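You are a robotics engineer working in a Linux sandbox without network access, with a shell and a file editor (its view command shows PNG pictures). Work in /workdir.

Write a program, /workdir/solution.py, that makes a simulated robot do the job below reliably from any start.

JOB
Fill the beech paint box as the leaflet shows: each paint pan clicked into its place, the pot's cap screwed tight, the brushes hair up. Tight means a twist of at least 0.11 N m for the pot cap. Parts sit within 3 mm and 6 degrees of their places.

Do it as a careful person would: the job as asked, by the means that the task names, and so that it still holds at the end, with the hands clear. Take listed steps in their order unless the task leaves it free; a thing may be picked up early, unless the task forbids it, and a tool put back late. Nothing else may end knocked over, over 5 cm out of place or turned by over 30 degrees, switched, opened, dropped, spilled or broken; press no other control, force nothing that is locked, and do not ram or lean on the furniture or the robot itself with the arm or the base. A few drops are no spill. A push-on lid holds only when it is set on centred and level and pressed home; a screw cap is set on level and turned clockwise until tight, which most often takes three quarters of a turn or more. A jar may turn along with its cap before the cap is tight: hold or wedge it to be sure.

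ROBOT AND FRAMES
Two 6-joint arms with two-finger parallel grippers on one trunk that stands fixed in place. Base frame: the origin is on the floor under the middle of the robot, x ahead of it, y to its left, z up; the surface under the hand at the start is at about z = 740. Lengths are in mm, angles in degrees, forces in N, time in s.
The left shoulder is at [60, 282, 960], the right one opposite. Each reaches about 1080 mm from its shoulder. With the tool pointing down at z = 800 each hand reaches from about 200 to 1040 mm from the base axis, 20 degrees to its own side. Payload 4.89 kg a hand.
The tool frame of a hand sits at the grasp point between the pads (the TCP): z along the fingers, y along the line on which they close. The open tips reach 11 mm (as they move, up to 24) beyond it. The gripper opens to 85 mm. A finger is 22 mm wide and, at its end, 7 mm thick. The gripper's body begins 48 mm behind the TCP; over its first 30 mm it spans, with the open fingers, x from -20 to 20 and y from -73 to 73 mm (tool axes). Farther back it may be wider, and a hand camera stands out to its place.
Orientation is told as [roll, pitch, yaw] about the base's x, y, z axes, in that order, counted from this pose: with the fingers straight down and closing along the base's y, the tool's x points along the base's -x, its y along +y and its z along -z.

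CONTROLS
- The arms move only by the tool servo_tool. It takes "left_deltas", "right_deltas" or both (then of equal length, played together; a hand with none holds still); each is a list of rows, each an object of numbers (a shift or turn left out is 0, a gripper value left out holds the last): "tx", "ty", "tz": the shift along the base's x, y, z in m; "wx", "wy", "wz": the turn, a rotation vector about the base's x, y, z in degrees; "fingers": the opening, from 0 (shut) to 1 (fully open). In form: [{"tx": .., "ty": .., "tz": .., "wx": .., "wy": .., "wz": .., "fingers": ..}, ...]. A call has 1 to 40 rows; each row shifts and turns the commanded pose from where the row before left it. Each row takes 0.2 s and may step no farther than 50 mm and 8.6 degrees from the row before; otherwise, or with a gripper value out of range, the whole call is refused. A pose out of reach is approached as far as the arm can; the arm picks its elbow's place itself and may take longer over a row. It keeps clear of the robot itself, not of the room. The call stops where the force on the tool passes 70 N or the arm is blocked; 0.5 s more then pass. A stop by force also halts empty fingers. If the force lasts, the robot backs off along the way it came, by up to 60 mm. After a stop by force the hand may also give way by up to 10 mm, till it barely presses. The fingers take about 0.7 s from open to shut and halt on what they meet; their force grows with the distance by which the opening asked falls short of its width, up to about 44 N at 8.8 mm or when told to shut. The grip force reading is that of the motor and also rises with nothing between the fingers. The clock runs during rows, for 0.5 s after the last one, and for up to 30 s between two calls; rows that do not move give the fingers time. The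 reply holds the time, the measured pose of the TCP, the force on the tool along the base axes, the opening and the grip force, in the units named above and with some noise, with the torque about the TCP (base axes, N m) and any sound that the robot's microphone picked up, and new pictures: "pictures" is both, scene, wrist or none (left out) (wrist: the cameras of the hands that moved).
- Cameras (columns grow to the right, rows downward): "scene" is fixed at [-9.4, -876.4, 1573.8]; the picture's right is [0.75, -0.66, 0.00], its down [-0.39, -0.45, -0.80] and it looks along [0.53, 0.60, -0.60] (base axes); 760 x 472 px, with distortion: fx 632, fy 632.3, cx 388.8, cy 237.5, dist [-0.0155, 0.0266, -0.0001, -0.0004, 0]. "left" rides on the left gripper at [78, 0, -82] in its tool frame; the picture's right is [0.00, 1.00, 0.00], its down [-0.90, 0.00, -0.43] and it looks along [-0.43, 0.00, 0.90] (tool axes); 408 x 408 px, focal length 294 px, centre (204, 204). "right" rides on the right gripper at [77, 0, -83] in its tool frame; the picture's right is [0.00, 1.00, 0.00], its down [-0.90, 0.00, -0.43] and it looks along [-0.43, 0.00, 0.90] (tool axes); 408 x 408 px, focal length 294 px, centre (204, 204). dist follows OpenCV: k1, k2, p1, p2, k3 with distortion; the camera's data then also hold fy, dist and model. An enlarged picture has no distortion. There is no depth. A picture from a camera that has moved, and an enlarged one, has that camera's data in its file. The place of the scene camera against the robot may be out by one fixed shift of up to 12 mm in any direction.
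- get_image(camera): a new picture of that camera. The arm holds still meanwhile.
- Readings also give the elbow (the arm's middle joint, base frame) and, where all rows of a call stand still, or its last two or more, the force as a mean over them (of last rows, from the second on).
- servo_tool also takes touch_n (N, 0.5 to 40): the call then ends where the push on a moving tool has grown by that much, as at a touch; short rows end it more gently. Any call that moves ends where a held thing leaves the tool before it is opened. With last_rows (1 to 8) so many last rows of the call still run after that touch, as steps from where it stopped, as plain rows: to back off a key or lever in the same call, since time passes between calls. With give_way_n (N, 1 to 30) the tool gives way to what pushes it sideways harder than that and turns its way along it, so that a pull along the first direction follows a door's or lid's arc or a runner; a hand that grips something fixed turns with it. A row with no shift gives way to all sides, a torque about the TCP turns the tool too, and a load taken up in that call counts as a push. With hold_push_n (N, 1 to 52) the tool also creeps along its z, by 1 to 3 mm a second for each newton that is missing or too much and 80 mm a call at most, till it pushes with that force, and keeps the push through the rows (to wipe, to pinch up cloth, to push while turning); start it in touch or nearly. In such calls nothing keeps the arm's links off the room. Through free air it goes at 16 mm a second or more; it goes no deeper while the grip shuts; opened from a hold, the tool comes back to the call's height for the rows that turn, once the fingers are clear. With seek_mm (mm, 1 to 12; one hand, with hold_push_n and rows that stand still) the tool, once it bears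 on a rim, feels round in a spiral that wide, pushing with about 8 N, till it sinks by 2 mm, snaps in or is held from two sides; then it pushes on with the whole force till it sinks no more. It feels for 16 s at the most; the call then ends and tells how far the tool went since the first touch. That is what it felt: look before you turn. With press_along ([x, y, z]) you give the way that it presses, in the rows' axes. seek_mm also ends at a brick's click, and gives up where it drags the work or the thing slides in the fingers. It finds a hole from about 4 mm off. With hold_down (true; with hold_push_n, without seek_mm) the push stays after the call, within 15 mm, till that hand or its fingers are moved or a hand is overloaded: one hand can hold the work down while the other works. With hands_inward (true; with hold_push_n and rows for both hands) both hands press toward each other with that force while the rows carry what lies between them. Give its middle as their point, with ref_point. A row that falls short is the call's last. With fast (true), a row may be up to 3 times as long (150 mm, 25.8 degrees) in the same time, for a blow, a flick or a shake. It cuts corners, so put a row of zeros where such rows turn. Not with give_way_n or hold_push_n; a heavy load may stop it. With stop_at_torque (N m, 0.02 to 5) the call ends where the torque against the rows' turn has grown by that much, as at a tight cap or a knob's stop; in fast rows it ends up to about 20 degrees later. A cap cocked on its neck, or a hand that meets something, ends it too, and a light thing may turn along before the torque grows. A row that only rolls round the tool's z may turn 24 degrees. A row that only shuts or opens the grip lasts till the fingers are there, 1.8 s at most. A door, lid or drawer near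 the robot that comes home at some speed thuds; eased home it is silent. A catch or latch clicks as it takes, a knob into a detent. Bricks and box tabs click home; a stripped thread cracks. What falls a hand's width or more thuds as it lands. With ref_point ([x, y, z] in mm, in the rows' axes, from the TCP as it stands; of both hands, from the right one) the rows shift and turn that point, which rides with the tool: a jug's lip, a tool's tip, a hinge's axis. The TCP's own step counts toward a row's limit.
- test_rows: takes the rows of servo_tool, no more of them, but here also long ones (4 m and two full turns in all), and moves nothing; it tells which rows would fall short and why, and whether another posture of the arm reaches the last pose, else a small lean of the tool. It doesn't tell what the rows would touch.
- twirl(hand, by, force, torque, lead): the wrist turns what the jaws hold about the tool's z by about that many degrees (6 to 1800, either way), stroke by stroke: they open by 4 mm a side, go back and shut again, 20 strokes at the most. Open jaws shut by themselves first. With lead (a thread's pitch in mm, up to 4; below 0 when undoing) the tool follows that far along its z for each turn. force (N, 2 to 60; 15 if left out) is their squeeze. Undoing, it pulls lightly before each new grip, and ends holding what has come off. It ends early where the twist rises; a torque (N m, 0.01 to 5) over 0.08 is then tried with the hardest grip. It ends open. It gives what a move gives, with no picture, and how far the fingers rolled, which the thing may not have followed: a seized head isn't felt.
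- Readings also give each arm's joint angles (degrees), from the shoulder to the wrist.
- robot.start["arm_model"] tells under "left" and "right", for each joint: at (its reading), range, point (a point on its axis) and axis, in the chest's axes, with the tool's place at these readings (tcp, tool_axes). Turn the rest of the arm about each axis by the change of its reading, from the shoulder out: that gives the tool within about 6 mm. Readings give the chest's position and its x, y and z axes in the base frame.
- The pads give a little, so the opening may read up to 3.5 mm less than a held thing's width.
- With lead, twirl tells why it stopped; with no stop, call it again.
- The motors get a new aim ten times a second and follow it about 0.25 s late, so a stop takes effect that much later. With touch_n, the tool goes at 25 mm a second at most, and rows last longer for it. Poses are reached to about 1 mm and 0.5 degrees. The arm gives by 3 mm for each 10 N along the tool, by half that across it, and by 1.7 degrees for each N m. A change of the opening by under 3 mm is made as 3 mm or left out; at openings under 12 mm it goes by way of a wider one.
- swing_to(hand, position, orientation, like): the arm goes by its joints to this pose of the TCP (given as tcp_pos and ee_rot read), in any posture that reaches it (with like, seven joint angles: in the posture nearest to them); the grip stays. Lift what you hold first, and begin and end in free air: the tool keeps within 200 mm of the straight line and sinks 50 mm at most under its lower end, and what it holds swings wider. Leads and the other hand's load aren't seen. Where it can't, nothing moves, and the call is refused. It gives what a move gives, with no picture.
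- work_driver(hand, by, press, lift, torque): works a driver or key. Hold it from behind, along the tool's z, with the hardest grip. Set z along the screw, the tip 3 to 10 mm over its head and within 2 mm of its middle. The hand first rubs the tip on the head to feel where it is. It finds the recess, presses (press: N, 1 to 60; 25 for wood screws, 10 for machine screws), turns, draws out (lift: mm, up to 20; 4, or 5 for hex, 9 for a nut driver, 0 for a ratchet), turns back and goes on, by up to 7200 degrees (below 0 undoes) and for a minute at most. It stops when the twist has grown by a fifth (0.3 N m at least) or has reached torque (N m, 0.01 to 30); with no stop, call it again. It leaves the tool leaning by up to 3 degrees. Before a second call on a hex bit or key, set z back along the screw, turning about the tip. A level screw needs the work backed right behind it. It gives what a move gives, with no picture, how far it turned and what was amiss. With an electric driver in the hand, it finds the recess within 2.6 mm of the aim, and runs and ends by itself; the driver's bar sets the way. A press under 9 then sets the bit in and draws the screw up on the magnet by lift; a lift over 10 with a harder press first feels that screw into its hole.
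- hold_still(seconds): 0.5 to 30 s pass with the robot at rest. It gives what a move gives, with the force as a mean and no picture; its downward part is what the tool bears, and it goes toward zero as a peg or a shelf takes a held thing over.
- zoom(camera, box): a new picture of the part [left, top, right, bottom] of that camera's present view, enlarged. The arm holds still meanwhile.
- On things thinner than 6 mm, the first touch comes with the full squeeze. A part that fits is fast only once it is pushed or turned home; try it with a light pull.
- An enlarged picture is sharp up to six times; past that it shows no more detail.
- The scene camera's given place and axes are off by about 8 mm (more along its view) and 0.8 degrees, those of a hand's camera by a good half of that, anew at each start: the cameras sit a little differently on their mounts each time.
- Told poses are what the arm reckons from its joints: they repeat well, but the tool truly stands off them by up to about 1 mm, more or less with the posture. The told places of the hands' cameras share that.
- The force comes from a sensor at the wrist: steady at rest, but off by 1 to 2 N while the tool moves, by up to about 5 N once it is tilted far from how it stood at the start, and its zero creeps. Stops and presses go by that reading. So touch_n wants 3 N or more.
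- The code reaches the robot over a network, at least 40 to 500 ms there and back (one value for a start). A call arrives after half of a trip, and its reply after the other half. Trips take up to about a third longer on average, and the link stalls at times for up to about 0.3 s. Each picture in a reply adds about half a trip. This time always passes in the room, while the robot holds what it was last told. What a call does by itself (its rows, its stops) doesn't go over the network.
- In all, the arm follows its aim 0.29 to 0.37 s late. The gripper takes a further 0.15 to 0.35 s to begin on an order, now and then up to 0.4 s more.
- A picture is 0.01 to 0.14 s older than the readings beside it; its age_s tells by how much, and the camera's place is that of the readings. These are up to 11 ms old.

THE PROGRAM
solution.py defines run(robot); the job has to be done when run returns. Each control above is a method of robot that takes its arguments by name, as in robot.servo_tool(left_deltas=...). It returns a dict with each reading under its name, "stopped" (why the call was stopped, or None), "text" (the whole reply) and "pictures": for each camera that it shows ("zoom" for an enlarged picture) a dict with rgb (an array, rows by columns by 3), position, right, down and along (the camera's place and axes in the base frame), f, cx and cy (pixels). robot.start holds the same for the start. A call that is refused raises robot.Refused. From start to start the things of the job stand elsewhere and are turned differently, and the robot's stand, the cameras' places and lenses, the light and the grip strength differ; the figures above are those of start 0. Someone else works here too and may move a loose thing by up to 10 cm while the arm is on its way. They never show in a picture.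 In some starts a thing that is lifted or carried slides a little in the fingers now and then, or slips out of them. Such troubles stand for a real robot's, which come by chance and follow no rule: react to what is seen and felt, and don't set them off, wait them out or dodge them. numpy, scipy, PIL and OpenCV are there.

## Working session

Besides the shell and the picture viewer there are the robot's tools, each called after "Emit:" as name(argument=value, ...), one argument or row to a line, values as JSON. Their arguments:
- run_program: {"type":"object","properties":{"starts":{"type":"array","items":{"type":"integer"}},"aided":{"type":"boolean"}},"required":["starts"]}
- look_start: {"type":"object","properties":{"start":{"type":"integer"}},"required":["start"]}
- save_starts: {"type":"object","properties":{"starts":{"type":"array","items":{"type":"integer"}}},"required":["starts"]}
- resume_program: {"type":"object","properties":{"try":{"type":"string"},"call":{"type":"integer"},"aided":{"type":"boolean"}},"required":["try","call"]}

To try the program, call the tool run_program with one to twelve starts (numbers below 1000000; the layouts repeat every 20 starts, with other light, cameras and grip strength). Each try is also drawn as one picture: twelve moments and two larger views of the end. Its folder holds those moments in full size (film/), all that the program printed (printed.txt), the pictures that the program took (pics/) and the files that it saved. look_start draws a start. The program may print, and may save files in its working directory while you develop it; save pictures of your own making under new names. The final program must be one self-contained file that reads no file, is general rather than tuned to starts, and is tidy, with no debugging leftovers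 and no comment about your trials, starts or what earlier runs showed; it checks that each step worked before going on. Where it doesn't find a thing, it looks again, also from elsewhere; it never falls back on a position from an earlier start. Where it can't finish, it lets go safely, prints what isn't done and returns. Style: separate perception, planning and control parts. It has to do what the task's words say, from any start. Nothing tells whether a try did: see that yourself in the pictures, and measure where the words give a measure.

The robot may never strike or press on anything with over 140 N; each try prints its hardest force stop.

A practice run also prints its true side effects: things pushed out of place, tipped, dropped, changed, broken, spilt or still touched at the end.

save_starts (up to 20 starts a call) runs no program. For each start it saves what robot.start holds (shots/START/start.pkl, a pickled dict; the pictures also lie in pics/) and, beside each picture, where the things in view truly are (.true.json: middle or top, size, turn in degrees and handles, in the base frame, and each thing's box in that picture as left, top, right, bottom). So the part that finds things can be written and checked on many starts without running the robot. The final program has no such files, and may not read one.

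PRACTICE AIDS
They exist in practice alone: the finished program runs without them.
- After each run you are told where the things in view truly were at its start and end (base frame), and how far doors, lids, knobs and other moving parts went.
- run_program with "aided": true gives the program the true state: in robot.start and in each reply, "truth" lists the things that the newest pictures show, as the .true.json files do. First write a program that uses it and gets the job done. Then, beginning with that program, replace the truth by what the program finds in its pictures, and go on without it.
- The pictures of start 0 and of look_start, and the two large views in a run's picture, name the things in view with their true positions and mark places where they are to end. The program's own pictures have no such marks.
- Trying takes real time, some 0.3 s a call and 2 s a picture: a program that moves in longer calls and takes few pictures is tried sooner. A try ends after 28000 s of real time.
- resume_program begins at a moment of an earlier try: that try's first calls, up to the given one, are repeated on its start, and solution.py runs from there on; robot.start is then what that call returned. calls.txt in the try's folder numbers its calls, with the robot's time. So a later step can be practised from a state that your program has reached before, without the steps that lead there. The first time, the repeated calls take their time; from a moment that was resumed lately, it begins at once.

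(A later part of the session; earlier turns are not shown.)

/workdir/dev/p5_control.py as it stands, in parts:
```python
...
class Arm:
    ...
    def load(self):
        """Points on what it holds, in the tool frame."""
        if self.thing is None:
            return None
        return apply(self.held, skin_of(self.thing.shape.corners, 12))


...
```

```bash
cd /workdir; cat dev/p4_planning.py
```

```text
# ======================================================================================
# Planning
# ======================================================================================

class Kinematics:
    """One arm's joints, from the model that the robot tells."""

    def __init__(self, start, side):
        model = start["arm_model"][side]
        chest = frame(start["chest position"], np.array(start["chest axes"]).T)
        self.live = np.array([np.any(axis) for axis in model["axis"]])
        self.zero = np.array(model["at"])[self.live]
        self.low, self.high = np.array(model["range"])[self.live].T
        self.points = apply(chest, model["point"])[self.live]
        self.axes = unit(np.array(model["axis"])[self.live] @ chest[:3, :3].T)
        tool_axes = Rotation.from_matrix(np.array(model["tool_axes"]).T).as_matrix()
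        self.tool = chest @ frame(model["tcp"], tool_axes)

    def forward(self, joints):
        """The tool's pose, and a point on each joint's axis with its direction."""
        turn, shift = np.eye(3), np.zeros(3)
        points, axes = np.empty((6, 3)), np.empty((6, 3))
        for i, angle in enumerate(joints - self.zero):
            points[i], axes[i] = turn @ self.points[i] + shift, turn @ self.axes[i]
            turn = turn @ rot(self.axes[i] * angle)
            shift = points[i] - turn @ self.points[i]
        return frame(shift, turn) @ self.tool, points, axes

    def follow(self, pose, joints):
        """The joint angles for a pose, carried on from nearby ones; None if out of reach."""
        joints = joints.copy()
        for _ in range(40):
            tool, points, axes = self.forward(joints)
            error = np.r_[(pose[:3, 3] - tool[:3, 3]) / 300,
                          np.radians(rotvec(pose[:3, :3] @ tool[:3, :3].T))]
            if np.abs(error).max() < 5e-4:
                return joints
            jacobian = np.r_[np.cross(axes, tool[:3, 3] - points).T / 300, axes.T]
            step = np.degrees(np.linalg.solve(jacobian.T @ jacobian + 1e-5 * np.eye(6),
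                                              jacobian.T @ error))
            joints += step * min(1.0, 25 / np.abs(step).max())
            joints[2] = max(joints[2], self.low[2])
        return None

    def solve(self, pose):
        """The joint angles for a pose in the arm's usual posture; None if out of reach."""
        joints = self.zero.copy()
        tool = self.forward(joints)[0]
        heading = rotvec(self.roll_between(tool, pose))[2]
        joints[5] += heading * np.sign(self.axes[5] @ self.tool[:3, 2])
        joints = self.follow(pose, joints)
        if joints is None:
            return None
        joints[5] = (joints[5] + 180) % 360 - 180
        return joints

    @staticmethod
    def roll_between(a, b):
        """The part of the turn from pose a to pose b that is a roll about the tool's z."""
        local = a[:3, :3].T @ b[:3, :3]
        roll = np.arctan2(local[1, 0] - local[0, 1], local[0, 0] + local[1, 1])
        return rot(Z * np.degrees(roll))

    def slack(self, joints):
        """How many degrees the joints stay from their ends and from a straight wrist."""
        if joints is None:
            return -np.inf
        ends = np.minimum(joints - self.low, self.high - joints)
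        return min(ends.min(), joints[4] - 12, 168 - joints[4])


def skin_of(corners, spacing):
    """Points all over the block that holds these corners."""
    spans = list(zip(corners.min(0), corners.max(0)))
    points = block(*[np.linspace(a, b, int(np.ceil((b - a) / spacing)) + 1) for a, b in spans])
    return points[(np.isclose(points, corners.min(0)) | np.isclose(points, corners.max(0))).any(1)]


@lru_cache(None)
def hand_skin(gap):
    """Points all over the hand, each with the distance that it has to keep from other things."""
    solids = hand_shape(gap).solids
    tips = np.vstack([skin_of(solid.corners, 6) for solid in solids[:4]])
    rest = np.vstack([skin_of(solid.corners, 12) for solid in solids[4:]]
                     + [skin_of(corners, 12) for corners in WRIST]
                     + [lathe(*[(40, z) for z in range(-170, -94, 15)], count=16)])
    return np.vstack([tips, rest]), np.r_[np.full(len(tips), 1.0), np.full(len(rest), 5.0)]


@dataclass
class World:
    """What is known to stand on the table."""
    things: list
    table: float = 740.0
    box: np.ndarray = None
    leaflet: np.ndarray = None
    brush_rests: dict = field(default_factory=dict)

    def move_box(self, pose):
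        for thing in self.things:
            if thing.done:
                thing.pose = pose @ inverse(self.box) @ thing.pose
        self.box = pose

    def parts(self, *without):
        return [(thing.shape, thing.pose, 1.0) for thing in self.things
                if thing.pose is not None and thing not in without]

    def fixtures(self):
        bodies = [(BOX, self.box, 0.0), (LEAFLET, self.leaflet, 8.0)]
        bodies += [(BRUSH_REST, pose, 0.5) for pose in self.brush_rests.values()]
        return [body for body in bodies if body[1] is not None]

    def obstacles(self, *without):
        return self.parts(*without) + self.fixtures() + [(TRUNK, frame(), 0.0)]

    def room(self, points, margins, bodies):
        """By how much the points keep more than their margins from the table and the bodies."""
        least = min(30.0, (points[:, 2] - self.table - margins).min())
        for shape, pose, margin in bodies:
            near = norm(points - apply(pose, shape.centre)) - margins < shape.radius + margin + least
            if near.any():
                local = apply(inverse(pose), points[near])
                for solid in shape.solids:
                    least = min(least, (solid.distance(local) - margins[near]).min() - margin)
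        return least


def arm_points(kinematics, joints):
    """Points along the wrist and the forearm, which are some 55 mm thick around them."""
    tool, points, _ = kinematics.forward(joints)
    chain = [apply(tool, -170 * Z), apply(tool, -242 * Z), points[4], points[3], points[2]]
    return np.vstack([np.linspace(a, b, 4) for a, b in zip(chain, chain[1:])])


def room_for(world, kinematics, pose, joints, gap, bodies, load=None):
    """The room left around the arm, the hand and its load (points in the tool frame)."""
    points, margins = hand_skin(round(gap))
    if load is not None:
        points, margins = np.vstack([points, load]), np.r_[margins, np.ones(len(load))]
    links = arm_points(kinematics, joints)
    return world.room(np.vstack([apply(pose, points), links]),
                      np.r_[margins, np.full(len(links), 58.0)], bodies)


def reachable(world, kinematics, pose, gap, bodies, rise=0.0):
    """The joints and the room at a pose that the arm can take and rise from; else None."""
    joints = kinematics.solve(pose)
    if kinematics.slack(joints) < 9:
        return None
    if rise and kinematics.slack(kinematics.follow(shifted(pose, Z * rise), joints)) < 7:
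        return None
    room = min(room_for(world, kinematics, shifted(pose, Z * up), joints, gap, bodies)
               for up in {0, rise / 3, rise})
    return (joints, room) if room > 0 else None


# ---- Paths -------------------------------------------------------------------------------

ROW_SHIFT, ROW_TURN = 45.0, 8.0


def line(start, end, step=ROW_SHIFT):
    """Poses from after the start up to the end, each within a row of the one before."""
    shift, turn = end[:3, 3] - start[:3, 3], rotvec(end @ inverse(start))
    count = max(1, int(np.ceil(max(norm(shift) / step, norm(turn) / ROW_TURN))))
    return [frame(start[:3, 3] + shift * part, rot(turn * part) @ start[:3, :3])
            for part in np.arange(1, count + 1) / count]


def crossing(kinematics, corners, start, end, first, last):
    """Poses along the corners, turning from start to end as the joints would."""
    lengths = np.r_[0, np.cumsum(norm(np.diff(corners, axis=0)) + 1e-6)]
    parts = np.linspace(0, 1, 13)
    turns = [kinematics.forward(first + (last - first) * part)[0][:3, :3] for part in parts]
    turns[0], turns[-1] = start[:3, :3], end[:3, :3]
    swept = np.r_[0, np.cumsum([norm(rotvec(b @ a.T)) + 1e-6 for a, b in zip(turns, turns[1:])])]
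    count = int(np.ceil(max(lengths[-1] / ROW_SHIFT, swept[-1] / ROW_TURN)))
    shares = np.arange(1, count + 1) / count
    rotations = Slerp(swept / swept[-1], Rotation.from_matrix(turns))(shares).as_matrix()
    places = np.array([np.interp(shares * lengths[-1], lengths, axis) for axis in corners.T]).T
    return [frame(place, rotation) for place, rotation in zip(places, rotations)]


def plan_path(world, kinematics, start, joints, end, gap, bodies, load=None):
    """Up, across and down to the end: as low and as straight as the things in between allow."""
    last = kinematics.solve(end)
    if kinematics.slack(last) < 3:
        return None
    a, b = start[:3, 3], end[:3, 3]
    back = min(a[0], b[0], world.leaflet[0, 3] if world.leaflet is not None else 1e9)
    detours = [[]] + [[(max(420, back - extra), y) for y in ys] for extra in (0, 90, 200)
                      for ys in ([(a[1] + b[1]) / 2], [a[1], b[1]])]
    ends = min(room_for(world, kinematics, pose, angles, gap, bodies, load)
               for pose, angles in ((start, joints), (end, last)))
    choices = product((0, 30, 70, 130), enumerate(detours))
    for lift, (_, detour) in sorted(choices, key=lambda choice: choice[0] + 35 * choice[1][0]):
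        height = min(a[2], b[2]) + lift
        tops = [shifted(pose, Z * max(0, height - pose[2, 3])) for pose in (start, end)]
        corners = np.array([tops[0][:3, 3], *[(x, y, height) for x, y in detour], tops[1][:3, 3]])
        path = crossing(kinematics, corners, start, end, joints, last)
        if tops[0][2, 3] > a[2] + 1:
            path = line(start, tops[0]) + [tops[0]] + path
        if tops[1][2, 3] > b[2] + 1:
            path = path + [tops[1]] + line(tops[1], end)
        angles, before = joints, start
        for pose in path:
            angles = kinematics.follow(pose, angles)
            if kinematics.slack(angles) < 3 or any(
                    room_for(world, kinematics, each, angles, gap, bodies, load) < min(10, ends - 2)
                    for each in line(before, pose, 23)):
                break
            before = pose
        else:
            return path
    return None


# ---- Grasps ------------------------------------------------------------------------------

HOVER = 45.0
LEANS = ((0,), (9, -9), (18, -18), (28, -28))


@dataclass
class Transfer:
    """One way to carry a thing: the arm, the tool's pose in the thing's frame, and the goal."""
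    arm: object
    hold: np.ndarray
    width: float
    goal: np.ndarray
    home: bool

    @property
    def opening(self):
        return self.width + 11


def upward(pose):
    """The axis of a thing's own frame that points up most."""
    axis = np.argmax(abs(pose[2, :3]))
    return np.eye(3)[axis] * np.sign(pose[2, axis])


def closing_axes(shape, ups):
    """The directions along which the jaws can hold the thing both where it lies and where it goes."""
    if abs(ups[0] @ ups[1]) < 0.5:
        axes = [np.cross(*ups)]
    elif shape.period:
        axes = [axis for axis in np.eye(3) if abs(axis @ ups[0]) < 0.5]
    elif abs(ups[0][2]) > 0.5:
        axes = [rot(Z * yaw) @ X for yaw in range(0, 180, 30)]
    else:
        axes = [np.cross(Z, ups[0])]
    return [sign * axis for axis in axes for sign in (1, -1)]


def holds(shape, ups, floors, lean):
    """The tool's poses in the thing's frame, with the widths held.

    In both of the thing's poses the finger tips stay that far (floors) above its bottom.
    """
    point = shape.centre if shape.grasp is None else shape.grasp
    for closing in closing_axes(shape, ups):
        along = rot(closing * lean) @ -unit(ups[0] + ups[1])
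        across = np.cross(closing, along)
        depth = min(8.0, *[(point @ up - shape.bottom(up) - 11 * abs(across @ up) - floor)
                           / -(along @ up) for up, floor in zip(ups, floors)])
        width = np.ptp(shape.corners @ closing)
        if depth + np.ptp(shape.corners @ along) / 2 > 2:
            yield frame(point + along * (depth - tip_reach(width)),
                        np.c_[across, closing, along]), width


def best_transfer(world, arms, thing, pose, goals, floor, home, leans=LEANS):
    """The handiest way to carry the thing from the pose to one of the goals, or None."""
    shape, ups = thing.shape, (upward(pose), upward(goals[0]))
    if ups[0] @ ups[1] < -0.5:
        return None
    lowest = apply(pose, shape.corners)[:, 2].min() - world.table
    floors = (2.5 - lowest if lowest > 8 and shape.radius > 50 else 2.5, floor)
    others, known = world.obstacles(thing), {}

    def rate(arm, tool, gap):
        key = arm.side, tuple(np.round(tool[:3] * [10, 10, 10, 1]).ravel())
        if key not in known:
            known[key] = reachable(world, arm.kinematics, tool, gap, others, HOVER)
        return known[key]

    for tier in leans:
        options = []
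        for arm, lean in product(arms, tier):
            for hold, width in holds(shape, ups, floors, lean):
                pick = rate(arm, pose @ hold, width + 11)
                for goal in goals if pick else ():
                    place = rate(arm, goal @ hold, width + 7)
                    if place:
                        slack = min(arm.kinematics.slack(end[0]) for end in (pick, place))
                        cost = (abs(pick[0] - place[0]).max() + abs(pick[0] - arm.joints).max() / 2
                                + 8 * max(0, 30 - slack) + (0 if arm.busy else 80) - 4 * width)
                        options.append((cost, Transfer(arm, hold, width, goal, home)))
        if options:
            return min(options, key=lambda option: option[0])[1]
    return None


def transfer_home(world, arms, thing, pose, leans=LEANS):
    shape = thing.shape
    if upward(pose)[2] < 0.5 and shape.radius < 50:
        return None
    goals = [world.box @ thing.home @ turned(Z * yaw) for yaw in range(0, 360, shape.period or 20)]
    return best_transfer(world, arms, thing, pose, goals, thing.rim - thing.home[2, 3] + 1.7, True,
                         leans)


def free_places(world, thing):
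    """Places on the table that both arms reach, with room around them; the nearest first."""
    bodies, places = world.obstacles(thing), []
    reach = thing.shape.radius + 45
    for x, y in product(range(380, 700, 30), range(-330, 331, 30)):
        place = np.array([x, y, world.table + 3.0])
        around = np.vstack([circle(radius, 0, count=12) for radius in (0, reach / 2, reach)]) + place
        if world.room(around + 5 * Z, np.zeros(len(around)), bodies) > 6:
            places.append(place - 3 * Z)
    return sorted(places, key=lambda place: norm(place - thing.pose[:3, 3])
                  + 1.5 * norm(place - world.box[:3, 3]) + abs(place[1]))


def plan_transfer(world, arms, thing):
    """Straight home if that can be done; else to a free place from which it is easier."""
    shape, up = thing.shape, upward(thing.pose)
    for leans in (LEANS[:2], LEANS[2:]):
        direct = transfer_home(world, arms, thing, thing.pose, leans)
        if direct:
            return direct
        next_up = up if shape.radius > 50 else X if up[2] < -0.5 else Z
        for place in free_places(world, thing)[:12:3]:
            goals = [shape.resting(next_up, place, yaw) for yaw in range(0, 360, 30)]
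            if up[2] > -0.5:
                goals = [goal for goal in goals
                         if transfer_home(world, arms, thing, goal, leans[:1] if leans[0] == (0,) else LEANS)]
            relay = goals and best_transfer(world, arms, thing, thing.pose, goals, 2.5, False)
            if relay:
                return relay
    return None


# ---- Viewpoints --------------------------------------------------------------------------

def hand_pose(position, roll=0.0, pitch=0.0, yaw=0.0):
    turn = Rotation.from_euler("xyz", [roll, pitch, yaw], degrees=True).as_matrix()
    return frame(position, turn @ FINGERS_DOWN)


def aimed(eye, pose, target, distance):
    """The pose, moved so that the target is seen a little above the picture's middle."""
    seen = apply(pose @ eye.mount, unit(np.array([0, -0.12, 1])) * distance)
    return shifted(pose, target - seen)


def viewpoints(world, arm, target, distance, angles):
    """Those of the (roll, pitch, yaw) from which the arm can safely look at the target."""
    bodies = world.obstacles()
    for roll, pitch, yaw in angles:
        lean = turned(Z * yaw) @ hand_pose((0, 0, 0), roll, pitch)
        pose = aimed(arm.eye, lean, target, distance)
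        found = reachable(world, arm.kinematics, pose, 85, bodies)
        if found and found[1] > 20:
            yield pose, found[0]


def varied_viewpoints(world, arm, target, count):
    """Viewpoints turned as far from each other as can be, in the order of the wrist's roll."""
    angles = product((-18, 0, 18), (0, 25, 42), range(-140, 141, 35))
    options = list(viewpoints(world, arm, target, 310, angles))
    chosen = [min(options, key=lambda option: abs(option[1] - arm.joints).max())]

    def difference(a, b):
        return min(90, norm(rotvec(a @ inverse(b)))) + 2 * angle_between(a[:3, 2], b[:3, 2])

    while len(chosen) < count:
        chosen.append(max(options, key=lambda option: min(
            difference(option[0], other[0]) for other in chosen)))
    return [pose for pose, joints in sorted(chosen, key=lambda option: option[1][5])]


def overview_poses(side, again):
    """High poses from which a hand sees its half of the table; other ones when looking again."""
    sign, shift = (1 if side == "left" else -1), 70 * (again % 2)
    return [hand_pose((x - shift, sign * (y - shift), 1045), pitch=pitch) for x, y, pitch in
            ((640, 450, 25), (640, 150, 25), (780, 150, 0), (780, 450, 0))]


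def parking_pose(side):
    return hand_pose((400, 480 if side == "left" else -480, 1020))
```

```bash
cd /workdir; cat dev/p5_control.py dev/debug.py dev/exp1.py dev/lib.py dev/show.py
```

```text
# ======================================================================================
# Control
# ======================================================================================

OPEN = 85.0


class Trouble(Exception):
    """A step did not work out; it may be tried again."""


class Arm:
    """One arm with its gripper and camera."""

    def __init__(self, robot, side):
        self.robot, self.side = robot, side
        self.kinematics = Kinematics(robot.start, side)
        self.read(robot.start)
        picture = robot.start["pictures"][side]
        self.eye = Eye(inverse(self.pose) @ camera_pose(picture))
        self.wide = Picture(picture, self.eye, self.gap)
        self.busy = True    # not parked
        self.table = None   # the table's height as this arm reckons it
        self.thing = None   # what it holds, and that thing's pose in the tool frame
        self.held = None

    def read(self, reply):
        self.pose = hand_pose(reply[self.side + "_tcp_pos"], *reply[self.side + "_ee_rot"])
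        self.joints = np.array(reply[self.side + "_joint angles"])[self.kinematics.live]
        self.gap = reply[self.side + "_finger_gap"]
        self.stopped, self.heard = reply["stopped"] or "", str(reply.get("heard", ""))

    def send(self, rows, **options):
        self.read(self.robot.servo_tool(**{self.side + "_deltas": rows}, **options))
        if self.thing and "left the tool" in self.stopped:
            raise Trouble("it slipped out of the fingers")

    def move(self, poses, gap=None, **options):
        """Goes through the poses; unless it is feeling its way, it has to arrive."""
        rows = []
        for before, after in zip([self.pose, *poses], poses):
            step = np.r_[(after[:3, 3] - before[:3, 3]) / 1000, rotvec(after @ inverse(before))]
            rows.append(dict(zip(("tx", "ty", "tz", "wx", "wy", "wz"), map(float, step))))
        if gap is not None:
            rows[0]["fingers"] = float(gap / OPEN)
        for first in range(0, len(rows), 40):
            self.send(rows[first:first + 40], **options)
            if self.stopped:
                break
        miss = inverse(self.pose) @ poses[-1]
        if not options and (norm(miss[:3, 3]) > 8 or norm(rotvec(miss)) > 4):
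            raise Trouble("the arm did not get where it was sent")

    def go(self, pose, gap=None):
        self.move(line(self.pose, pose), gap)

    def feel(self, pose, force=4.0, step=4.0):
        """Goes slowly toward the pose; tells whether it met something."""
        self.move(line(self.pose, pose, step), touch_n=force)
        return bool(self.stopped)

    def fingers(self, gap):
        self.send([{"fingers": float(gap / OPEN)}])

    def look(self, point=None, width=None):
        """A picture of the whole view, or of a field of that width around the point."""
        size = self.wide.size
        middle, half = size / 2, size[0] / 2
        if point is not None:
            local = apply(inverse(self.pose @ self.eye.mount @ self.eye.error), point)
            half = np.clip(self.wide.focus * width / 2 / local[2], half / 6, half)
            middle = np.clip(middle + self.wide.focus * local[:2] / local[2], half, size - half)
        box = [float(edge) for edge in (*(middle - half), *(middle + half))]
        reply = self.robot.zoom(camera=self.side, box=box)
        return Picture(reply["pictures"]["zoom"], self.eye, self.gap)

    @property
    def load(self):
        """Points on what it holds, in the tool frame."""
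        if self.thing is None:
            return None
        return apply(self.held, skin_of(self.thing.shape.corners, 12))


class Mover:
    """Takes the arms from place to place without touching anything."""

    def __init__(self, world, arms):
        self.world, self.arms = world, arms

    def other(self, arm):
        return self.arms[arm is self.arms[0]]

    def travel(self, arm, pose, gap=None):
        widest = arm.gap if gap is None else max(gap, arm.gap)
        path = plan_path(self.world, arm.kinematics, arm.pose, arm.joints, pose, widest,
                         self.world.obstacles(arm.thing), arm.load)
        if path is None:
            raise Trouble("there is no clear way for the arm")
        arm.busy = True
        arm.move(path, gap)

    def park(self, arm):
        if arm.busy:
            self.travel(arm, parking_pose(arm.side))
            arm.busy = False

    def send(self, arm, pose, gap=None):
        """Gets the other arm out of the way, and this one to the pose."""
        self.park(self.other(arm))
        self.travel(arm, pose, gap)


class Scout:
    """Moves the cameras about to learn where everything is."""

    def __init__(self, world, mover):
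        self.world, self.mover, self.arms = world, mover, mover.arms
        self.sweeps = 0

    def sweep(self):
        """Takes each arm in turn over its half of the table, with a picture from each stop."""
        self.sweeps += 1
        for arm in sorted(self.arms, key=lambda arm: not arm.busy):
            if arm.thing is None:
                poses = overview_poses(arm.side, self.sweeps // 3)
                for pose in poses[::1 if apart(poses[0], arm.pose) < apart(poses[-1], arm.pose) else -1]:
                    self.mover.send(arm, pose, OPEN)
                    yield arm, arm.look()

    def survey(self):
        world, pictures = self.world, []
        for arm in self.arms:
            arm.go(hand_pose((*arm.pose[:2, 3], max(1045, arm.pose[2, 3]))))
        for _ in range(4):
            pictures += [picture for _, picture in self.sweep()]
            world.box = find_box(pictures, world.table)
            world.leaflet = find_leaflet(pictures, world.table)
            if world.box is not None and world.leaflet is not None:
                break
        else:
            raise Trouble("the paint box or its leaflet is not to be seen")
        for arm in sorted(self.arms, key=lambda arm: not arm.busy):
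            self.calibrate(arm)
        world.table = np.mean([arm.table for arm in self.arms])
        world.leaflet = find_leaflet(pictures, world.table)
        self.take_stock()

    def view_box(self, arm):
        """Fits the box to what the arm sees from afar; None if it is not about where it was."""
        world = self.world
        wide = arm.look()
        poses = [world.box @ turned(Z * yaw) for yaw in range(-6, 7, 2)]
        _, pose = search(wide, BOX, poses, 25, 2.5, [wide.hand])
        spread, bodies = (15, 15, 5, 1, 1, 4), world.parts()
        pose = fit([wide], BOX, pose, (5, 3, 2), spread, bodies).pose
        pictures = [wide] + [arm.look(apply(pose, (x, 0, BOARD_TOP)), 190) for x in (-55, 55)]
        result = fit(pictures, BOX, pose, (1.5, 0.8, 0.5), spread, bodies)
        return result if result.support > 0.5 else None

    def calibrate(self, arm):
        """Learns the camera's true mounting from views of the box, and its height by a touch."""
        world = self.world
        for _ in range(3):
            views = []
            for pose in varied_viewpoints(world, arm, apply(world.box, BOX.centre), 5):
                self.mover.send(arm, pose, OPEN)
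                result = self.view_box(arm)
                if result is None:
                    self.find_box_again()
                    break
                views.append(agreed_matches(result))
            else:
                box = level((*result.pose[:2, 3], world.table), yaw_of(result.pose))
                box, disagreement = calibrate(arm.eye, views, box, 3.0)
                world.box = level(box[:3, 3], yaw_of(box))
                if disagreement < 4:
                    box = level((*box[:2, 3], self.touch_board(arm)), yaw_of(box))
                    if abs(box[2, 3] - world.box[2, 3]) < 5:
                        world.box = calibrate(arm.eye, views, box, 0.4)[0]
                    arm.table = world.box[2, 3]
                    return
        raise Trouble("the cameras cannot be calibrated")

    def touch_board(self, arm):
        """The table's height, from a touch of the shut fingers on the box's bare wood."""
        world = self.world
        spot = apply(world.box, (47, -8, BOARD_TOP + tip_reach(0)))
        poses = [hand_pose(spot + 22 * Z, yaw=yaw) for yaw in range(-150, 151, 30)]
        options = [(reachable(world, arm.kinematics, pose, 0, world.obstacles()), pose)
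                   for pose in poses]
        _, above = min([(abs(found[0] - arm.joints).max(), pose) for found, pose in options if found],
                       key=lambda option: option[0])
        self.mover.send(arm, above, 0)
        arm.feel(shifted(above, -30 * Z))
        height = arm.pose[2, 3] - tip_reach(0) - BOARD_TOP
        arm.go(shifted(above, 30 * Z))
        return height

    def find_box_again(self):
        for _ in range(3):
            box = find_box([picture for _, picture in self.sweep()], self.world.table)
            if box is not None:
                self.world.move_box(box)
                return
        raise Trouble("the paint box is not to be seen")

    def notice(self, arm, picture, things, bodies, tumbled=False):
        """Zooms in on whatever in the picture the bodies don't explain, to see what it is."""
        world, found = self.world, []
        shapes = list({thing.shape: None for thing in things if thing.shape.radius < 50})

        def explained(point):
            return any(norm(apply(seen.pose, seen.shape.centre) - point) < 14 for seen in found)

        def keep(candidates):
            for seen in candidates:
                if seen.quality > 0.42 and assign([seen], things):
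                    found.append(seen)
                    return

        for brush in things:
            if brush.shape.radius > 50:
                for middle, yaw in long_patches(picture, brush.tint, world.table + 16, bodies):
                    keep([recognise_brush(arm.look(middle, 200), brush.shape, middle, yaw, [])])
        bodies = bodies + [(seen.shape, seen.pose, 22 if not tumbled else 3) for seen in found]
        for spot, size in strange_spots(picture, world.table, world.box, bodies) if shapes else ():
            if size < 90 and not explained(spot):
                keep(recognise(arm.look(spot, 100), spot, shapes, arm.table, [], tumbled))
        return found

    def take_stock(self):
        """Sweeps the table for the things whose places are not known."""
        world, found = self.world, []
        wanted = [thing for thing in world.things if thing.pose is None]
        for arm, picture in self.sweep():
            known = [(shape, pose, 5.0) for shape, pose, _ in world.parts()]
            known += [(seen.shape, seen.pose, 22 if seen.shape.radius > 50 else 5) for seen in found]
            found += self.notice(arm, picture, wanted,
                                 known + [(BOX, world.box, 5), (LEAFLET, world.leaflet, 5)])
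            if len(assign(found, wanted)) == len(wanted):
                break
        for thing, seen in assign(found, wanted):
            self.record(thing, seen.pose)

    def record(self, thing, pose):
        thing.pose = pose


# ---- development only ----
import pickle as _pk, time as _tm, traceback as _tb
np.set_printoptions(precision=2,suppress=True,linewidth=200)
PICS=[]; TAG=['']
def P6(T): return np.r_[T[:3,3],rotvec(T)]
_look=Arm.look
def _look2(self,point=None,width=None):
    p=_look(self,point,width); p.index=len(PICS)
    PICS.append(dict(rgb=p.rgb.astype(np.uint8),told=p.told,f=p.told_focus,centre=p.centre,gap=p.gap,side=self.side,mount=self.eye.mount,error=self.eye.error,scale=self.eye.scale,doubt=self.eye.doubt,tag=TAG[0],tcp=self.pose,point=point,held=self.held,thing=self.thing and self.thing.name,box=WORLD[0].box if WORLD else None))
    return p
Arm.look=_look2
WORLD=[]
_winit=World.__init__
def _winit2(self,*a,**k): _winit(self,*a,**k); WORLD[:]=[self]
World.__init__=_winit2
CLOCK=[0,None]
_read=Arm.read
def _read2(self,reply):
    _read(self,reply); CLOCK[0]=reply['clock']; CLOCK[1]=reply; self.reply=reply
Arm.read=_read2
def log(*a): print(f'[{CLOCK[0]:.0f}s p{len(PICS)}]',*a,flush=True)
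def brief(arm,tag=''):
    r=arm.reply; s=arm.side
    log(tag,r[s+'_tcp_pos'],r[s+'_ee_rot'],'F',r[s+'_wrist_force'],'M',r[s+'_moment'],'gap',r[s+'_finger_gap'],r[s+'_grip_force'],'|',(r['stopped'] or '')[:160],{k:v for k,v in r.items() if not k.startswith(('left','right','chest','clock','text','pictures','truth','stopped','arm_model'))})
def dump():
    w=WORLD[0]
    _pk.dump(dict(pics=PICS,box=w.box,leaflet=w.leaflet,table=w.table,things={t.name:t.pose for t in w.things}),open('data.pkl','wb'))
_cal=calibrate
def calibrate(eye,m,box,d):
    r=_cal(eye,m,box,d); log('calib',P6(eye.error),round(eye.scale,4),'box',P6(r[0]),'worst',round(r[1],2)); return r
_rec=recognise
def recognise(*a):
    r=_rec(*a); log('rec',a[1],[(s.shape.kind,round(s.quality,2)) for s in r[:2]],r[0].tint); return r
_recb=recognise_brush
def recognise_brush(*a):
    s=_recb(*a); log('recb',s.shape.kind,round(s.quality,2),s.tint,P6(s.pose)); return s
def run(robot):
    world=World(things_in_order()); arms=[Arm(robot,s) for s in ('left','right')]
    mover=Mover(world,arms); scout=Scout(world,mover)
    try:
        scout.survey()
        log('tables',[a.table for a in arms],'cpu',_tm.process_time())
        for t in world.things: log(t.name,None if t.pose is None else (apply(t.pose,t.shape.centre),round(yaw_of(t.pose),1)))
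        arm=arms[1]
        for t in [min(world.things[:12],key=lambda t:norm(t.pose[:2,3]-[550,0]) if t.pose is not None else 1e9)]+world.things[12:]:
            TAG[0]=t.name; c=apply(t.pose,t.shape.centre)
            V=list(viewpoints(world,arm,c,215,[(0,0,y) for y in (-130,-90,-40,0,50,90,130)]))
            for pose,_ in V[::max(1,len(V)//3)]:
                mover.send(arm,pose,OPEN); arm.look(c,2*t.shape.radius+14)
                if t.shape.radius>50: arm.look(apply(t.pose,Z*15),50); arm.look(apply(t.pose,Z*108),60)
    finally: dump()
import sys,glob,pickle,time,json,re
sys.path.insert(0,'/workdir/dev')
for _f in sorted(glob.glob('/workdir/dev/p[0-9]_*.py')): exec(compile(open(_f).read(),_f,'exec'))
from show import montage
np.set_printoptions(precision=2,suppress=True,linewidth=170)
def overlay(pic,items,sc=1.0,bodies=(),matches=()):
    im=cv2.resize(pic.rgb.astype(np.uint8),None,fx=sc,fy=sc,interpolation=cv2.INTER_CUBIC)
    for shape,pose in items:
        _,px,n,l=visible_edges(pic,shape,pose,[pic.hand,*bodies])
        for u in ((px+.5)*sc-.5).round().astype(int): cv2.circle(im,tuple(map(int,u)),1,(255,0,0),-1) if sc>1.3 else cv2.line(im,tuple(map(int,u)),tuple(map(int,u)),(255,0,0))
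    for m in matches:
        if m.picture is pic:
            for u,w in zip(((m.pixels+.5)*sc-.5).round().astype(int),m.weights):
                if w>0: cv2.line(im,tuple(map(int,u)),tuple(map(int,u)),(0,255,0))
    return im
def told_mount(start,side):
    T=frame(start[side+'_tcp_pos'],Rotation.from_euler('xyz',start[side+'_ee_rot'],degrees=True).as_matrix()@FINGERS_DOWN)
    return inverse(T)@camera_pose(start['pictures'][side])
def load_start(s): return pickle.load(open(f'/workdir/shots/{s%20}/start.pkl','rb'))
def truths(s):
    out={}
    for f in glob.glob(f'/workdir/shots/{s%20}/pics/*.true.json'):
        d=json.load(open(f)); d=d if isinstance(d,list) else d.get('things',d)
        for t in d: out[t['name']]=t
    return out
def P6(T): return np.r_[T[:3,3],rotvec(T)]
def load_run(name):
    D=pickle.load(open(f'/workdir/runs/{name}/data.pkl','rb')); out=[]
    for d in D['pics']:
        T=d['told']; e=Eye(d['mount'],d['error'],d['scale'],d['doubt'])
        p=Picture(dict(rgb=d['rgb'],position=T[:3,3],right=T[:3,0],down=T[:3,1],along=T[:3,2],f=d['f'],cx=d['centre'][0]+.5,cy=d['centre'][1]+.5),e,d['gap'])
        p.d=d; p.tag=d['tag']; out.append(p)
    return D,out
SH={t.name:t.shape for t in things_in_order()}
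import sys,pickle,numpy as np,cv2
def montage(ims,cols,out,sc=1.0,labels=None):
    ims=[cv2.resize(i,None,fx=sc,fy=sc,interpolation=cv2.INTER_CUBIC if sc>=1 else cv2.INTER_AREA) if sc!=1 else i.copy() for i in ims]
    h=max(i.shape[0] for i in ims); w=max(i.shape[1] for i in ims)
    W=np.zeros((h*((len(ims)+cols-1)//cols),w*cols,3),np.uint8)
    for k,i in enumerate(ims):
        i=np.ascontiguousarray(i)
        if i.ndim==2: i=np.dstack([i]*3)
        if labels: cv2.putText(i,str(labels[k]),(2,12),0,0.45,(255,255,0),1)
        W[h*(k//cols):h*(k//cols)+i.shape[0],w*(k%cols):w*(k%cols)+i.shape[1]]=i
    cv2.imwrite(out,W[...,::-1])
if __name__=='__main__':
    P=pickle.load(open(sys.argv[1],'rb')); idx=eval(sys.argv[2]); cols=int(sys.argv[3]); sc=float(sys.argv[4])
    montage([P[i]['rgb'] for i in idx],cols,'viz/m.png',sc,[f"{i} {P[i]['tag']}" for i in idx])
```

View /workdir/start0/pics/000_scene.png

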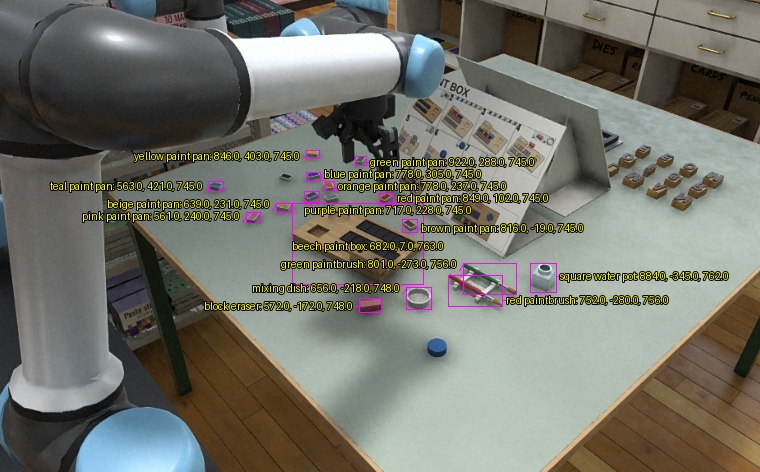

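```bash
cd /workdir; ls runs; ls runs/008_start0; head -c 5000 runs/008_start0/printed.txt; echo; head -40 viz/truths.txt; python3 -c "
import json,glob
for f in glob.glob('shots/0/pics/*scene*.true.json'):
    d=json.load(open(f)); d=d if isinstance(d,list) else d.get('things',d)
    for t in d: print(t)
"; nproc
```

```text
002_start0
003_start0
004_start0
005_start0
006_start0
007_start0
007_start1
007_start2
007_start3
007_start4
007_start5
007_start6
007_start7
007_start8
007_start9
008_start0
008_start4
calls.txt
data.pkl
film
film.png
pics
printed.txt
solution.py
[58s p23] calib [0.92 3.18 4.94 0.28 0.91 0.57] 1.0014 box [682.52   8.52 739.     0.5   -0.17 100.16] worst 0.48
[68s p23] calib [0.93 3.11 5.55 0.27 0.91 0.57] 0.9988 box [682.52   8.51 739.17   0.5   -0.19 100.17] worst 0.48
[98s p38] calib [-1.    6.7  -4.41  0.53  0.11 -0.72] 1.0012 box [682.9    7.27 740.58   0.13  -0.03 101.19] worst 0.19
[106s p38] calib [-0.97  6.76 -4.86  0.54  0.11 -0.72] 1.0029 box [682.9    7.26 740.49   0.13  -0.03 101.19] worst 0.19
[110s p40] rec [455.38 587.8  749.83] [('eraser', np.float64(0.59)), ('pan', np.float64(0.46))] [ 0.05 -0.2  -0.29]
[110s p41] rec [562.73 240.27 749.83] [('pan', np.float64(0.66)), ('eraser', np.float64(0.42))] [-0.49  0.31 -0.03]
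[110s p42] rec [563.96 421.15 749.83] [('pan', np.float64(0.69)), ('eraser', np.float64(0.47))] [ 0.39 -1.07 -0.43]
[110s p43] rec [640.19 232.48 749.83] [('pan', np.float64(0.66)), ('eraser', np.float64(0.49))] [ 0.04  0.59 -0.08]
[117s p45] rec [717.44 228.41 749.83] [('pan', np.float64(0.6)), ('eraser', np.float64(0.52))] [-0.63 -0.33 -0.48]
[117s p46] rec [750.04 189.72 749.83] [('pan', np.float64(0.58)), ('eraser', np.float64(0.39))] [-0.07 -0.11 -0.16]
[121s p48] rec [720.43 340.77 749.83] [('pan', np.float64(0.62)), ('eraser', np.float64(0.49))] [-0.08 -0.02 -1.17]
[121s p49] rec [778.36 236.84 749.83] [('pan', np.float64(0.6)), ('eraser', np.float64(0.49))] [-0.02  1.4  -0.4 ]
[121s p50] rec [778.34 304.97 749.83] [('pan', np.float64(0.65)), ('eraser', np.float64(0.36))] [-0.32 -1.09 -0.61]
[121s p51] rec [817.48 -19.07 749.83] [('pan', np.float64(0.64)), ('eraser', np.float64(0.4))] [-0.16  0.56 -0.68]
[121s p52] rec [850.77 103.23 749.83] [('pan', np.float64(0.58)), ('eraser', np.float64(0.49))] [-0.62  1.05 -0.55]
[121s p53] rec [846.11 404.29 749.83] [('pan', np.float64(0.67)), ('eraser', np.float64(0.33))] [ 0.56  1.58 -0.26]
[121s p54] rec [922.37 289.85 749.83] [('pan', np.float64(0.58)), ('eraser', np.float64(0.48))] [ 0.52 -0.01 -0.63]
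[136s p57] rec [ 594.95 -333.69  749.83] [('cap', np.float64(0.75)), ('eraser', np.float64(0.23))] [-0.05 -0.63 -0.19]
[136s p58] rec [ 661.79 -213.25  749.83] [('dish', np.float64(0.6)), ('eraser', np.float64(0.31))] [-0.05  0.01  0.26]
[142s p60] recb red brush 0.7 [-0.43  0.71 -0.83] [ 746.34 -217.36  752.17   64.76   71.91  -65.31]
[142s p61] recb green brush 0.61 [ 0.1  -0.1  -0.71] [ 788.14 -210.32  760.49   65.68   73.07  -65.25]
[142s p62] rec [ 572.24 -170.25  749.83] [('eraser', np.float64(0.76)), ('pan', np.float64(0.41))] [-0.27  0.35 -0.02]
[146s p64] rec [ 892.01 -356.12  749.83] [('pot', np.float64(0.57)), ('eraser', np.float64(0.38))] [-0.04 -0.1   0.28]
[146s p64] tables [np.float64(740.4885427184847), np.float64(739.1676932010924)] cpu 10.196739234
[146s p64] yellow pan (array([845.8 , 403.96, 745.  ]), np.float64(40.4))
[146s p64] orange pan (array([778.59, 237.1 , 745.31]), np.float64(154.3))
[146s p64] red pan (array([850.43, 102.56, 745.1 ]), np.float64(99.6))
[146s p64] pink pan (array([562.56, 239.91, 745.07]), np.float64(120.9))
[146s p64] purple pan (array([717.48, 228.42, 745.19]), np.float64(89.4))
[146s p64] blue pan (array([778.32, 305.13, 745.32]), np.float64(71.1))
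[146s p64] teal pan (array([564.14, 421.16, 745.46]), np.float64(27.8))
[146s p64] green pan (array([922.29, 288.84, 745.16]), np.float64(117.6))
[146s p64] beige pan (array([640.58, 230.82, 744.96]), np.float64(32.9))
[146s p64] brown pan (array([817.11, -19.36, 745.2 ]), np.float64(176.0))
[146s p64] grey pan (array([750.31, 189.4 , 745.14]), np.float64(76.6))
[146s p64] black pan (array([720.17, 341.98, 745.14]), np.float64(18.6))
[146s p64] eraser (array([ 572.46, -169.78,  746.96]), np.float64(150.4))
[146s p64] dish (array([ 660.89, -217.18,  748.41]), np.float64(0.2))
[146s p64] pot (array([ 880.94, -343.77,  760.9 ]), np.float64(13.7))
[146s p64] cap (array([ 594.96, -333.8 ,  746.04]), np.float64(-1.2))
[146s p64] red brush (array([ 752.9 , -282.53,  752.41]), np.float64(-134.2))
[146s p64] green brush (array([ 794.21, -274.02,  759.27]), np.float64(126.3))

--- 0
   beech paint box [682.0, 7.0, 763.0] [250.0, 153.0, 46.0] 101.0 0 
   red paintbrush [752.0, -280.0, 756.0] [9.0, 9.0, 131.0] -176.0 90 
   green paintbrush [801.0, -273.0, 756.0] [9.0, 9.0, 128.0] 8.0 90 
   mixing dish [656.0, -218.0, 748.0] [48.0, 48.0, 17.0] -136.0 0 
   square water pot [884.0, -345.0, 762.0] [36.0, 36.0, 44.0] 105.0 0 
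   block eraser [572.0, -172.0, 748.0] [42.0, 18.0, 16.0] 151.0 0 
   yellow paint pan [846.0, 403.0, 745.0] [19.0, 30.0, 10.0] 40.0 0 
   orange paint pan [778.0, 237.0, 745.0] [19.0, 30.0, 10.0] 154.0 0 
   red paint pan [849.0, 102.0, 745.0] [19.0, 30.0, 10.0] 100.0 0 
   pink paint pan [561.0, 240.0, 745.0] [19.0, 30.0, 10.0] 120.0 0 
   purple paint pan [717.0, 228.0, 745.0] [19.0, 30.0, 10.0] -91.0 0 
   blue paint pan [778.0, 305.0, 745.0] [19.0, 30.0, 10.0] -109.0 0 
   teal paint pan [563.0, 421.0, 745.0] [19.0, 30.0, 10.0] -152.0 0 
   green paint pan [922.0, 288.0, 745.0] [19.0, 30.0, 10.0] 117.0 0 
   beige paint pan [639.0, 231.0, 745.0] [19.0, 30.0, 10.0] 33.0 0 
   brown paint pan [816.0, -19.0, 745.0] [19.0, 30.0, 10.0] -4.0 0 
--- 1
   beech paint box [682.0, -60.0, 763.0] [250.0, 153.0, 46.0] -89.0 0 
   red paintbrush [690.0, -356.0, 756.0] [9.0, 9.0, 131.0] -157.0 90 
   green paintbrush [734.0, -334.0, 756.0] [9.0, 9.0, 128.0] 27.0 90 
   mixing dish [569.0, -272.0, 748.0] [48.0, 48.0, 17.0] 158.0 0 
   square water pot [582.0, -357.0, 762.0] [36.0, 36.0, 44.0] 91.0 0 
   block eraser [699.0, -518.0, 748.0] [42.0, 18.0, 16.0] 75.0 0 
   yellow paint pan [785.0, 401.0, 745.0] [19.0, 30.0, 10.0] 142.0 0 
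   orange paint pan [721.0, 360.0, 745.0] [19.0, 30.0, 10.0] -139.0 0 
   red paint pan [722.0, 225.0, 745.0] [19.0, 30.0, 10.0] -90.0 0 
   pink paint pan [938.0, 156.0, 745.0] [19.0, 30.0, 10.0] -111.0 0 
   purple paint pan [551.0, 241.0, 745.0] [19.0, 30.0, 10.0] 113.0 0 
   blue paint pan [660.0, -247.0, 745.0] [19.0, 30.0, 10.0] 90.0 0 
   teal paint pan [655.0, 101.0, 745.0] [19.0, 30.0, 10.0] -86.0 0 
   green paint pan [453.0, 83.0, 745.0] [19.0, 30.0, 10.0] -141.0 0 
   beige paint pan [712.0, 125.0, 745.0] [19.0, 30.0, 10.0] -29.0 0 
   brown paint pan [724.0, -242.0, 745.0] [19.0, 30.0, 10.0] -73.0 0 
--- 2
   beech paint box [583.0, 57.0, 763.0] [250.0, 153.0, 46.0] -162.0 0 
   red paintbrush [596.0, -200.0, 756.0] [9.0, 9.0, 131.0] -174.0 90 
   green paintbrush [644.0, -192.0, 756.0] [9.0, 9.0, 128.0] 10.0 90 
   mixing dish [480.0, -111.0, 748.0] [48.0, 48.0, 17.0] -148.0 0 
   square water pot [661.0, -347.0, 762.0] [36.0, 36.0, 44.0] 152.0 0 
{'name': 'beech paint box', 'centre': [682.0, 7.0, 763.0], 'size': [250.0, 153.0, 46.0], 'yaw': 101.0, 'tilt': 0, 'foot_top_z': [740.0, 786.0], 'box': [292, 203, 423, 284]}
{'name': 'red paintbrush', 'centre': [752.0, -280.0, 756.0], 'size': [9.0, 9.0, 131.0], 'yaw': -176.0, 'tilt': 90, 'foot_top_z': [751.0, 762.0], 'box': [448, 275, 502, 306]}
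{'name': 'green paintbrush', 'centre': [801.0, -273.0, 756.0], 'size': [9.0, 9.0, 128.0], 'yaw': 8.0, 'tilt': 90, 'foot_top_z': [751.0, 762.0], 'box': [463, 263, 516, 294]}
{'name': 'mixing dish', 'centre': [656.0, -218.0, 748.0], 'size': [48.0, 48.0, 17.0], 'yaw': -136.0, 'tilt': 0, 'foot_top_z': [740.0, 757.0], 'box': [406, 287, 431, 309]}
{'name': 'square water pot', 'centre': [884.0, -345.0, 762.0], 'size': [36.0, 36.0, 44.0], 'yaw': 105.0, 'tilt': 0, 'foot_top_z': [740.0, 784.0], 'box': [530, 263, 556, 292]}
{'name': 'block eraser', 'centre': [572.0, -172.0, 748.0], 'size': [42.0, 18.0, 16.0], 'yaw': 151.0, 'tilt': 0, 'foot_top_z': [740.0, 756.0], 'box': [359, 298, 381, 312]}
{'name': 'yellow paint pan', 'centre': [846.0, 403.0, 745.0], 'size': [19.0, 30.0, 10.0], 'yaw': 40.0, 'tilt': 0, 'foot_top_z': [740.0, 750.0], 'box': [306, 150, 319, 158]}
{'name': 'orange paint pan', 'centre': [778.0, 237.0, 745.0], 'size': [19.0, 30.0, 10.0], 'yaw': 154.0, 'tilt': 0, 'foot_top_z': [740.0, 750.0], 'box': [325, 181, 334, 191]}
{'name': 'red paint pan', 'centre': [849.0, 102.0, 745.0], 'size': [19.0, 30.0, 10.0], 'yaw': 100.0, 'tilt': 0, 'foot_top_z': [740.0, 750.0], 'box': [379, 193, 393, 204]}
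{'name': 'pink paint pan', 'centre': [561.0, 240.0, 745.0], 'size': [19.0, 30.0, 10.0], 'yaw': 120.0, 'tilt': 0, 'foot_top_z': [740.0, 750.0], 'box': [246, 212, 260, 223]}
{'name': 'purple paint pan', 'centre': [717.0, 228.0, 745.0], 'size': [19.0, 30.0, 10.0], 'yaw': -91.0, 'tilt': 0, 'foot_top_z': [740.0, 750.0], 'box': [304, 191, 319, 202]}
{'name': 'blue paint pan', 'centre': [778.0, 305.0, 745.0], 'size': [19.0, 30.0, 10.0], 'yaw': -109.0, 'tilt': 0, 'foot_top_z': [740.0, 750.0], 'box': [306, 172, 320, 181]}
{'name': 'teal paint pan', 'centre': [563.0, 421.0, 745.0], 'size': [19.0, 30.0, 10.0], 'yaw': -152.0, 'tilt': 0, 'foot_top_z': [740.0, 750.0], 'box': [209, 181, 223, 191]}
{'name': 'green paint pan', 'centre': [922.0, 288.0, 745.0], 'size': [19.0, 30.0, 10.0], 'yaw': 117.0, 'tilt': 0, 'foot_top_z': [740.0, 750.0], 'box': [355, 156, 366, 165]}
{'name': 'beige paint pan', 'centre': [639.0, 231.0, 745.0], 'size': [19.0, 30.0, 10.0], 'yaw': 33.0, 'tilt': 0, 'foot_top_z': [740.0, 750.0], 'box': [276, 203, 291, 212]}
{'name': 'brown paint pan', 'centre': [816.0, -19.0, 745.0], 'size': [19.0, 30.0, 10.0], 'yaw': -4.0, 'tilt': 0, 'foot_top_z': [740.0, 750.0], 'box': [402, 219, 417, 232]}
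2
```

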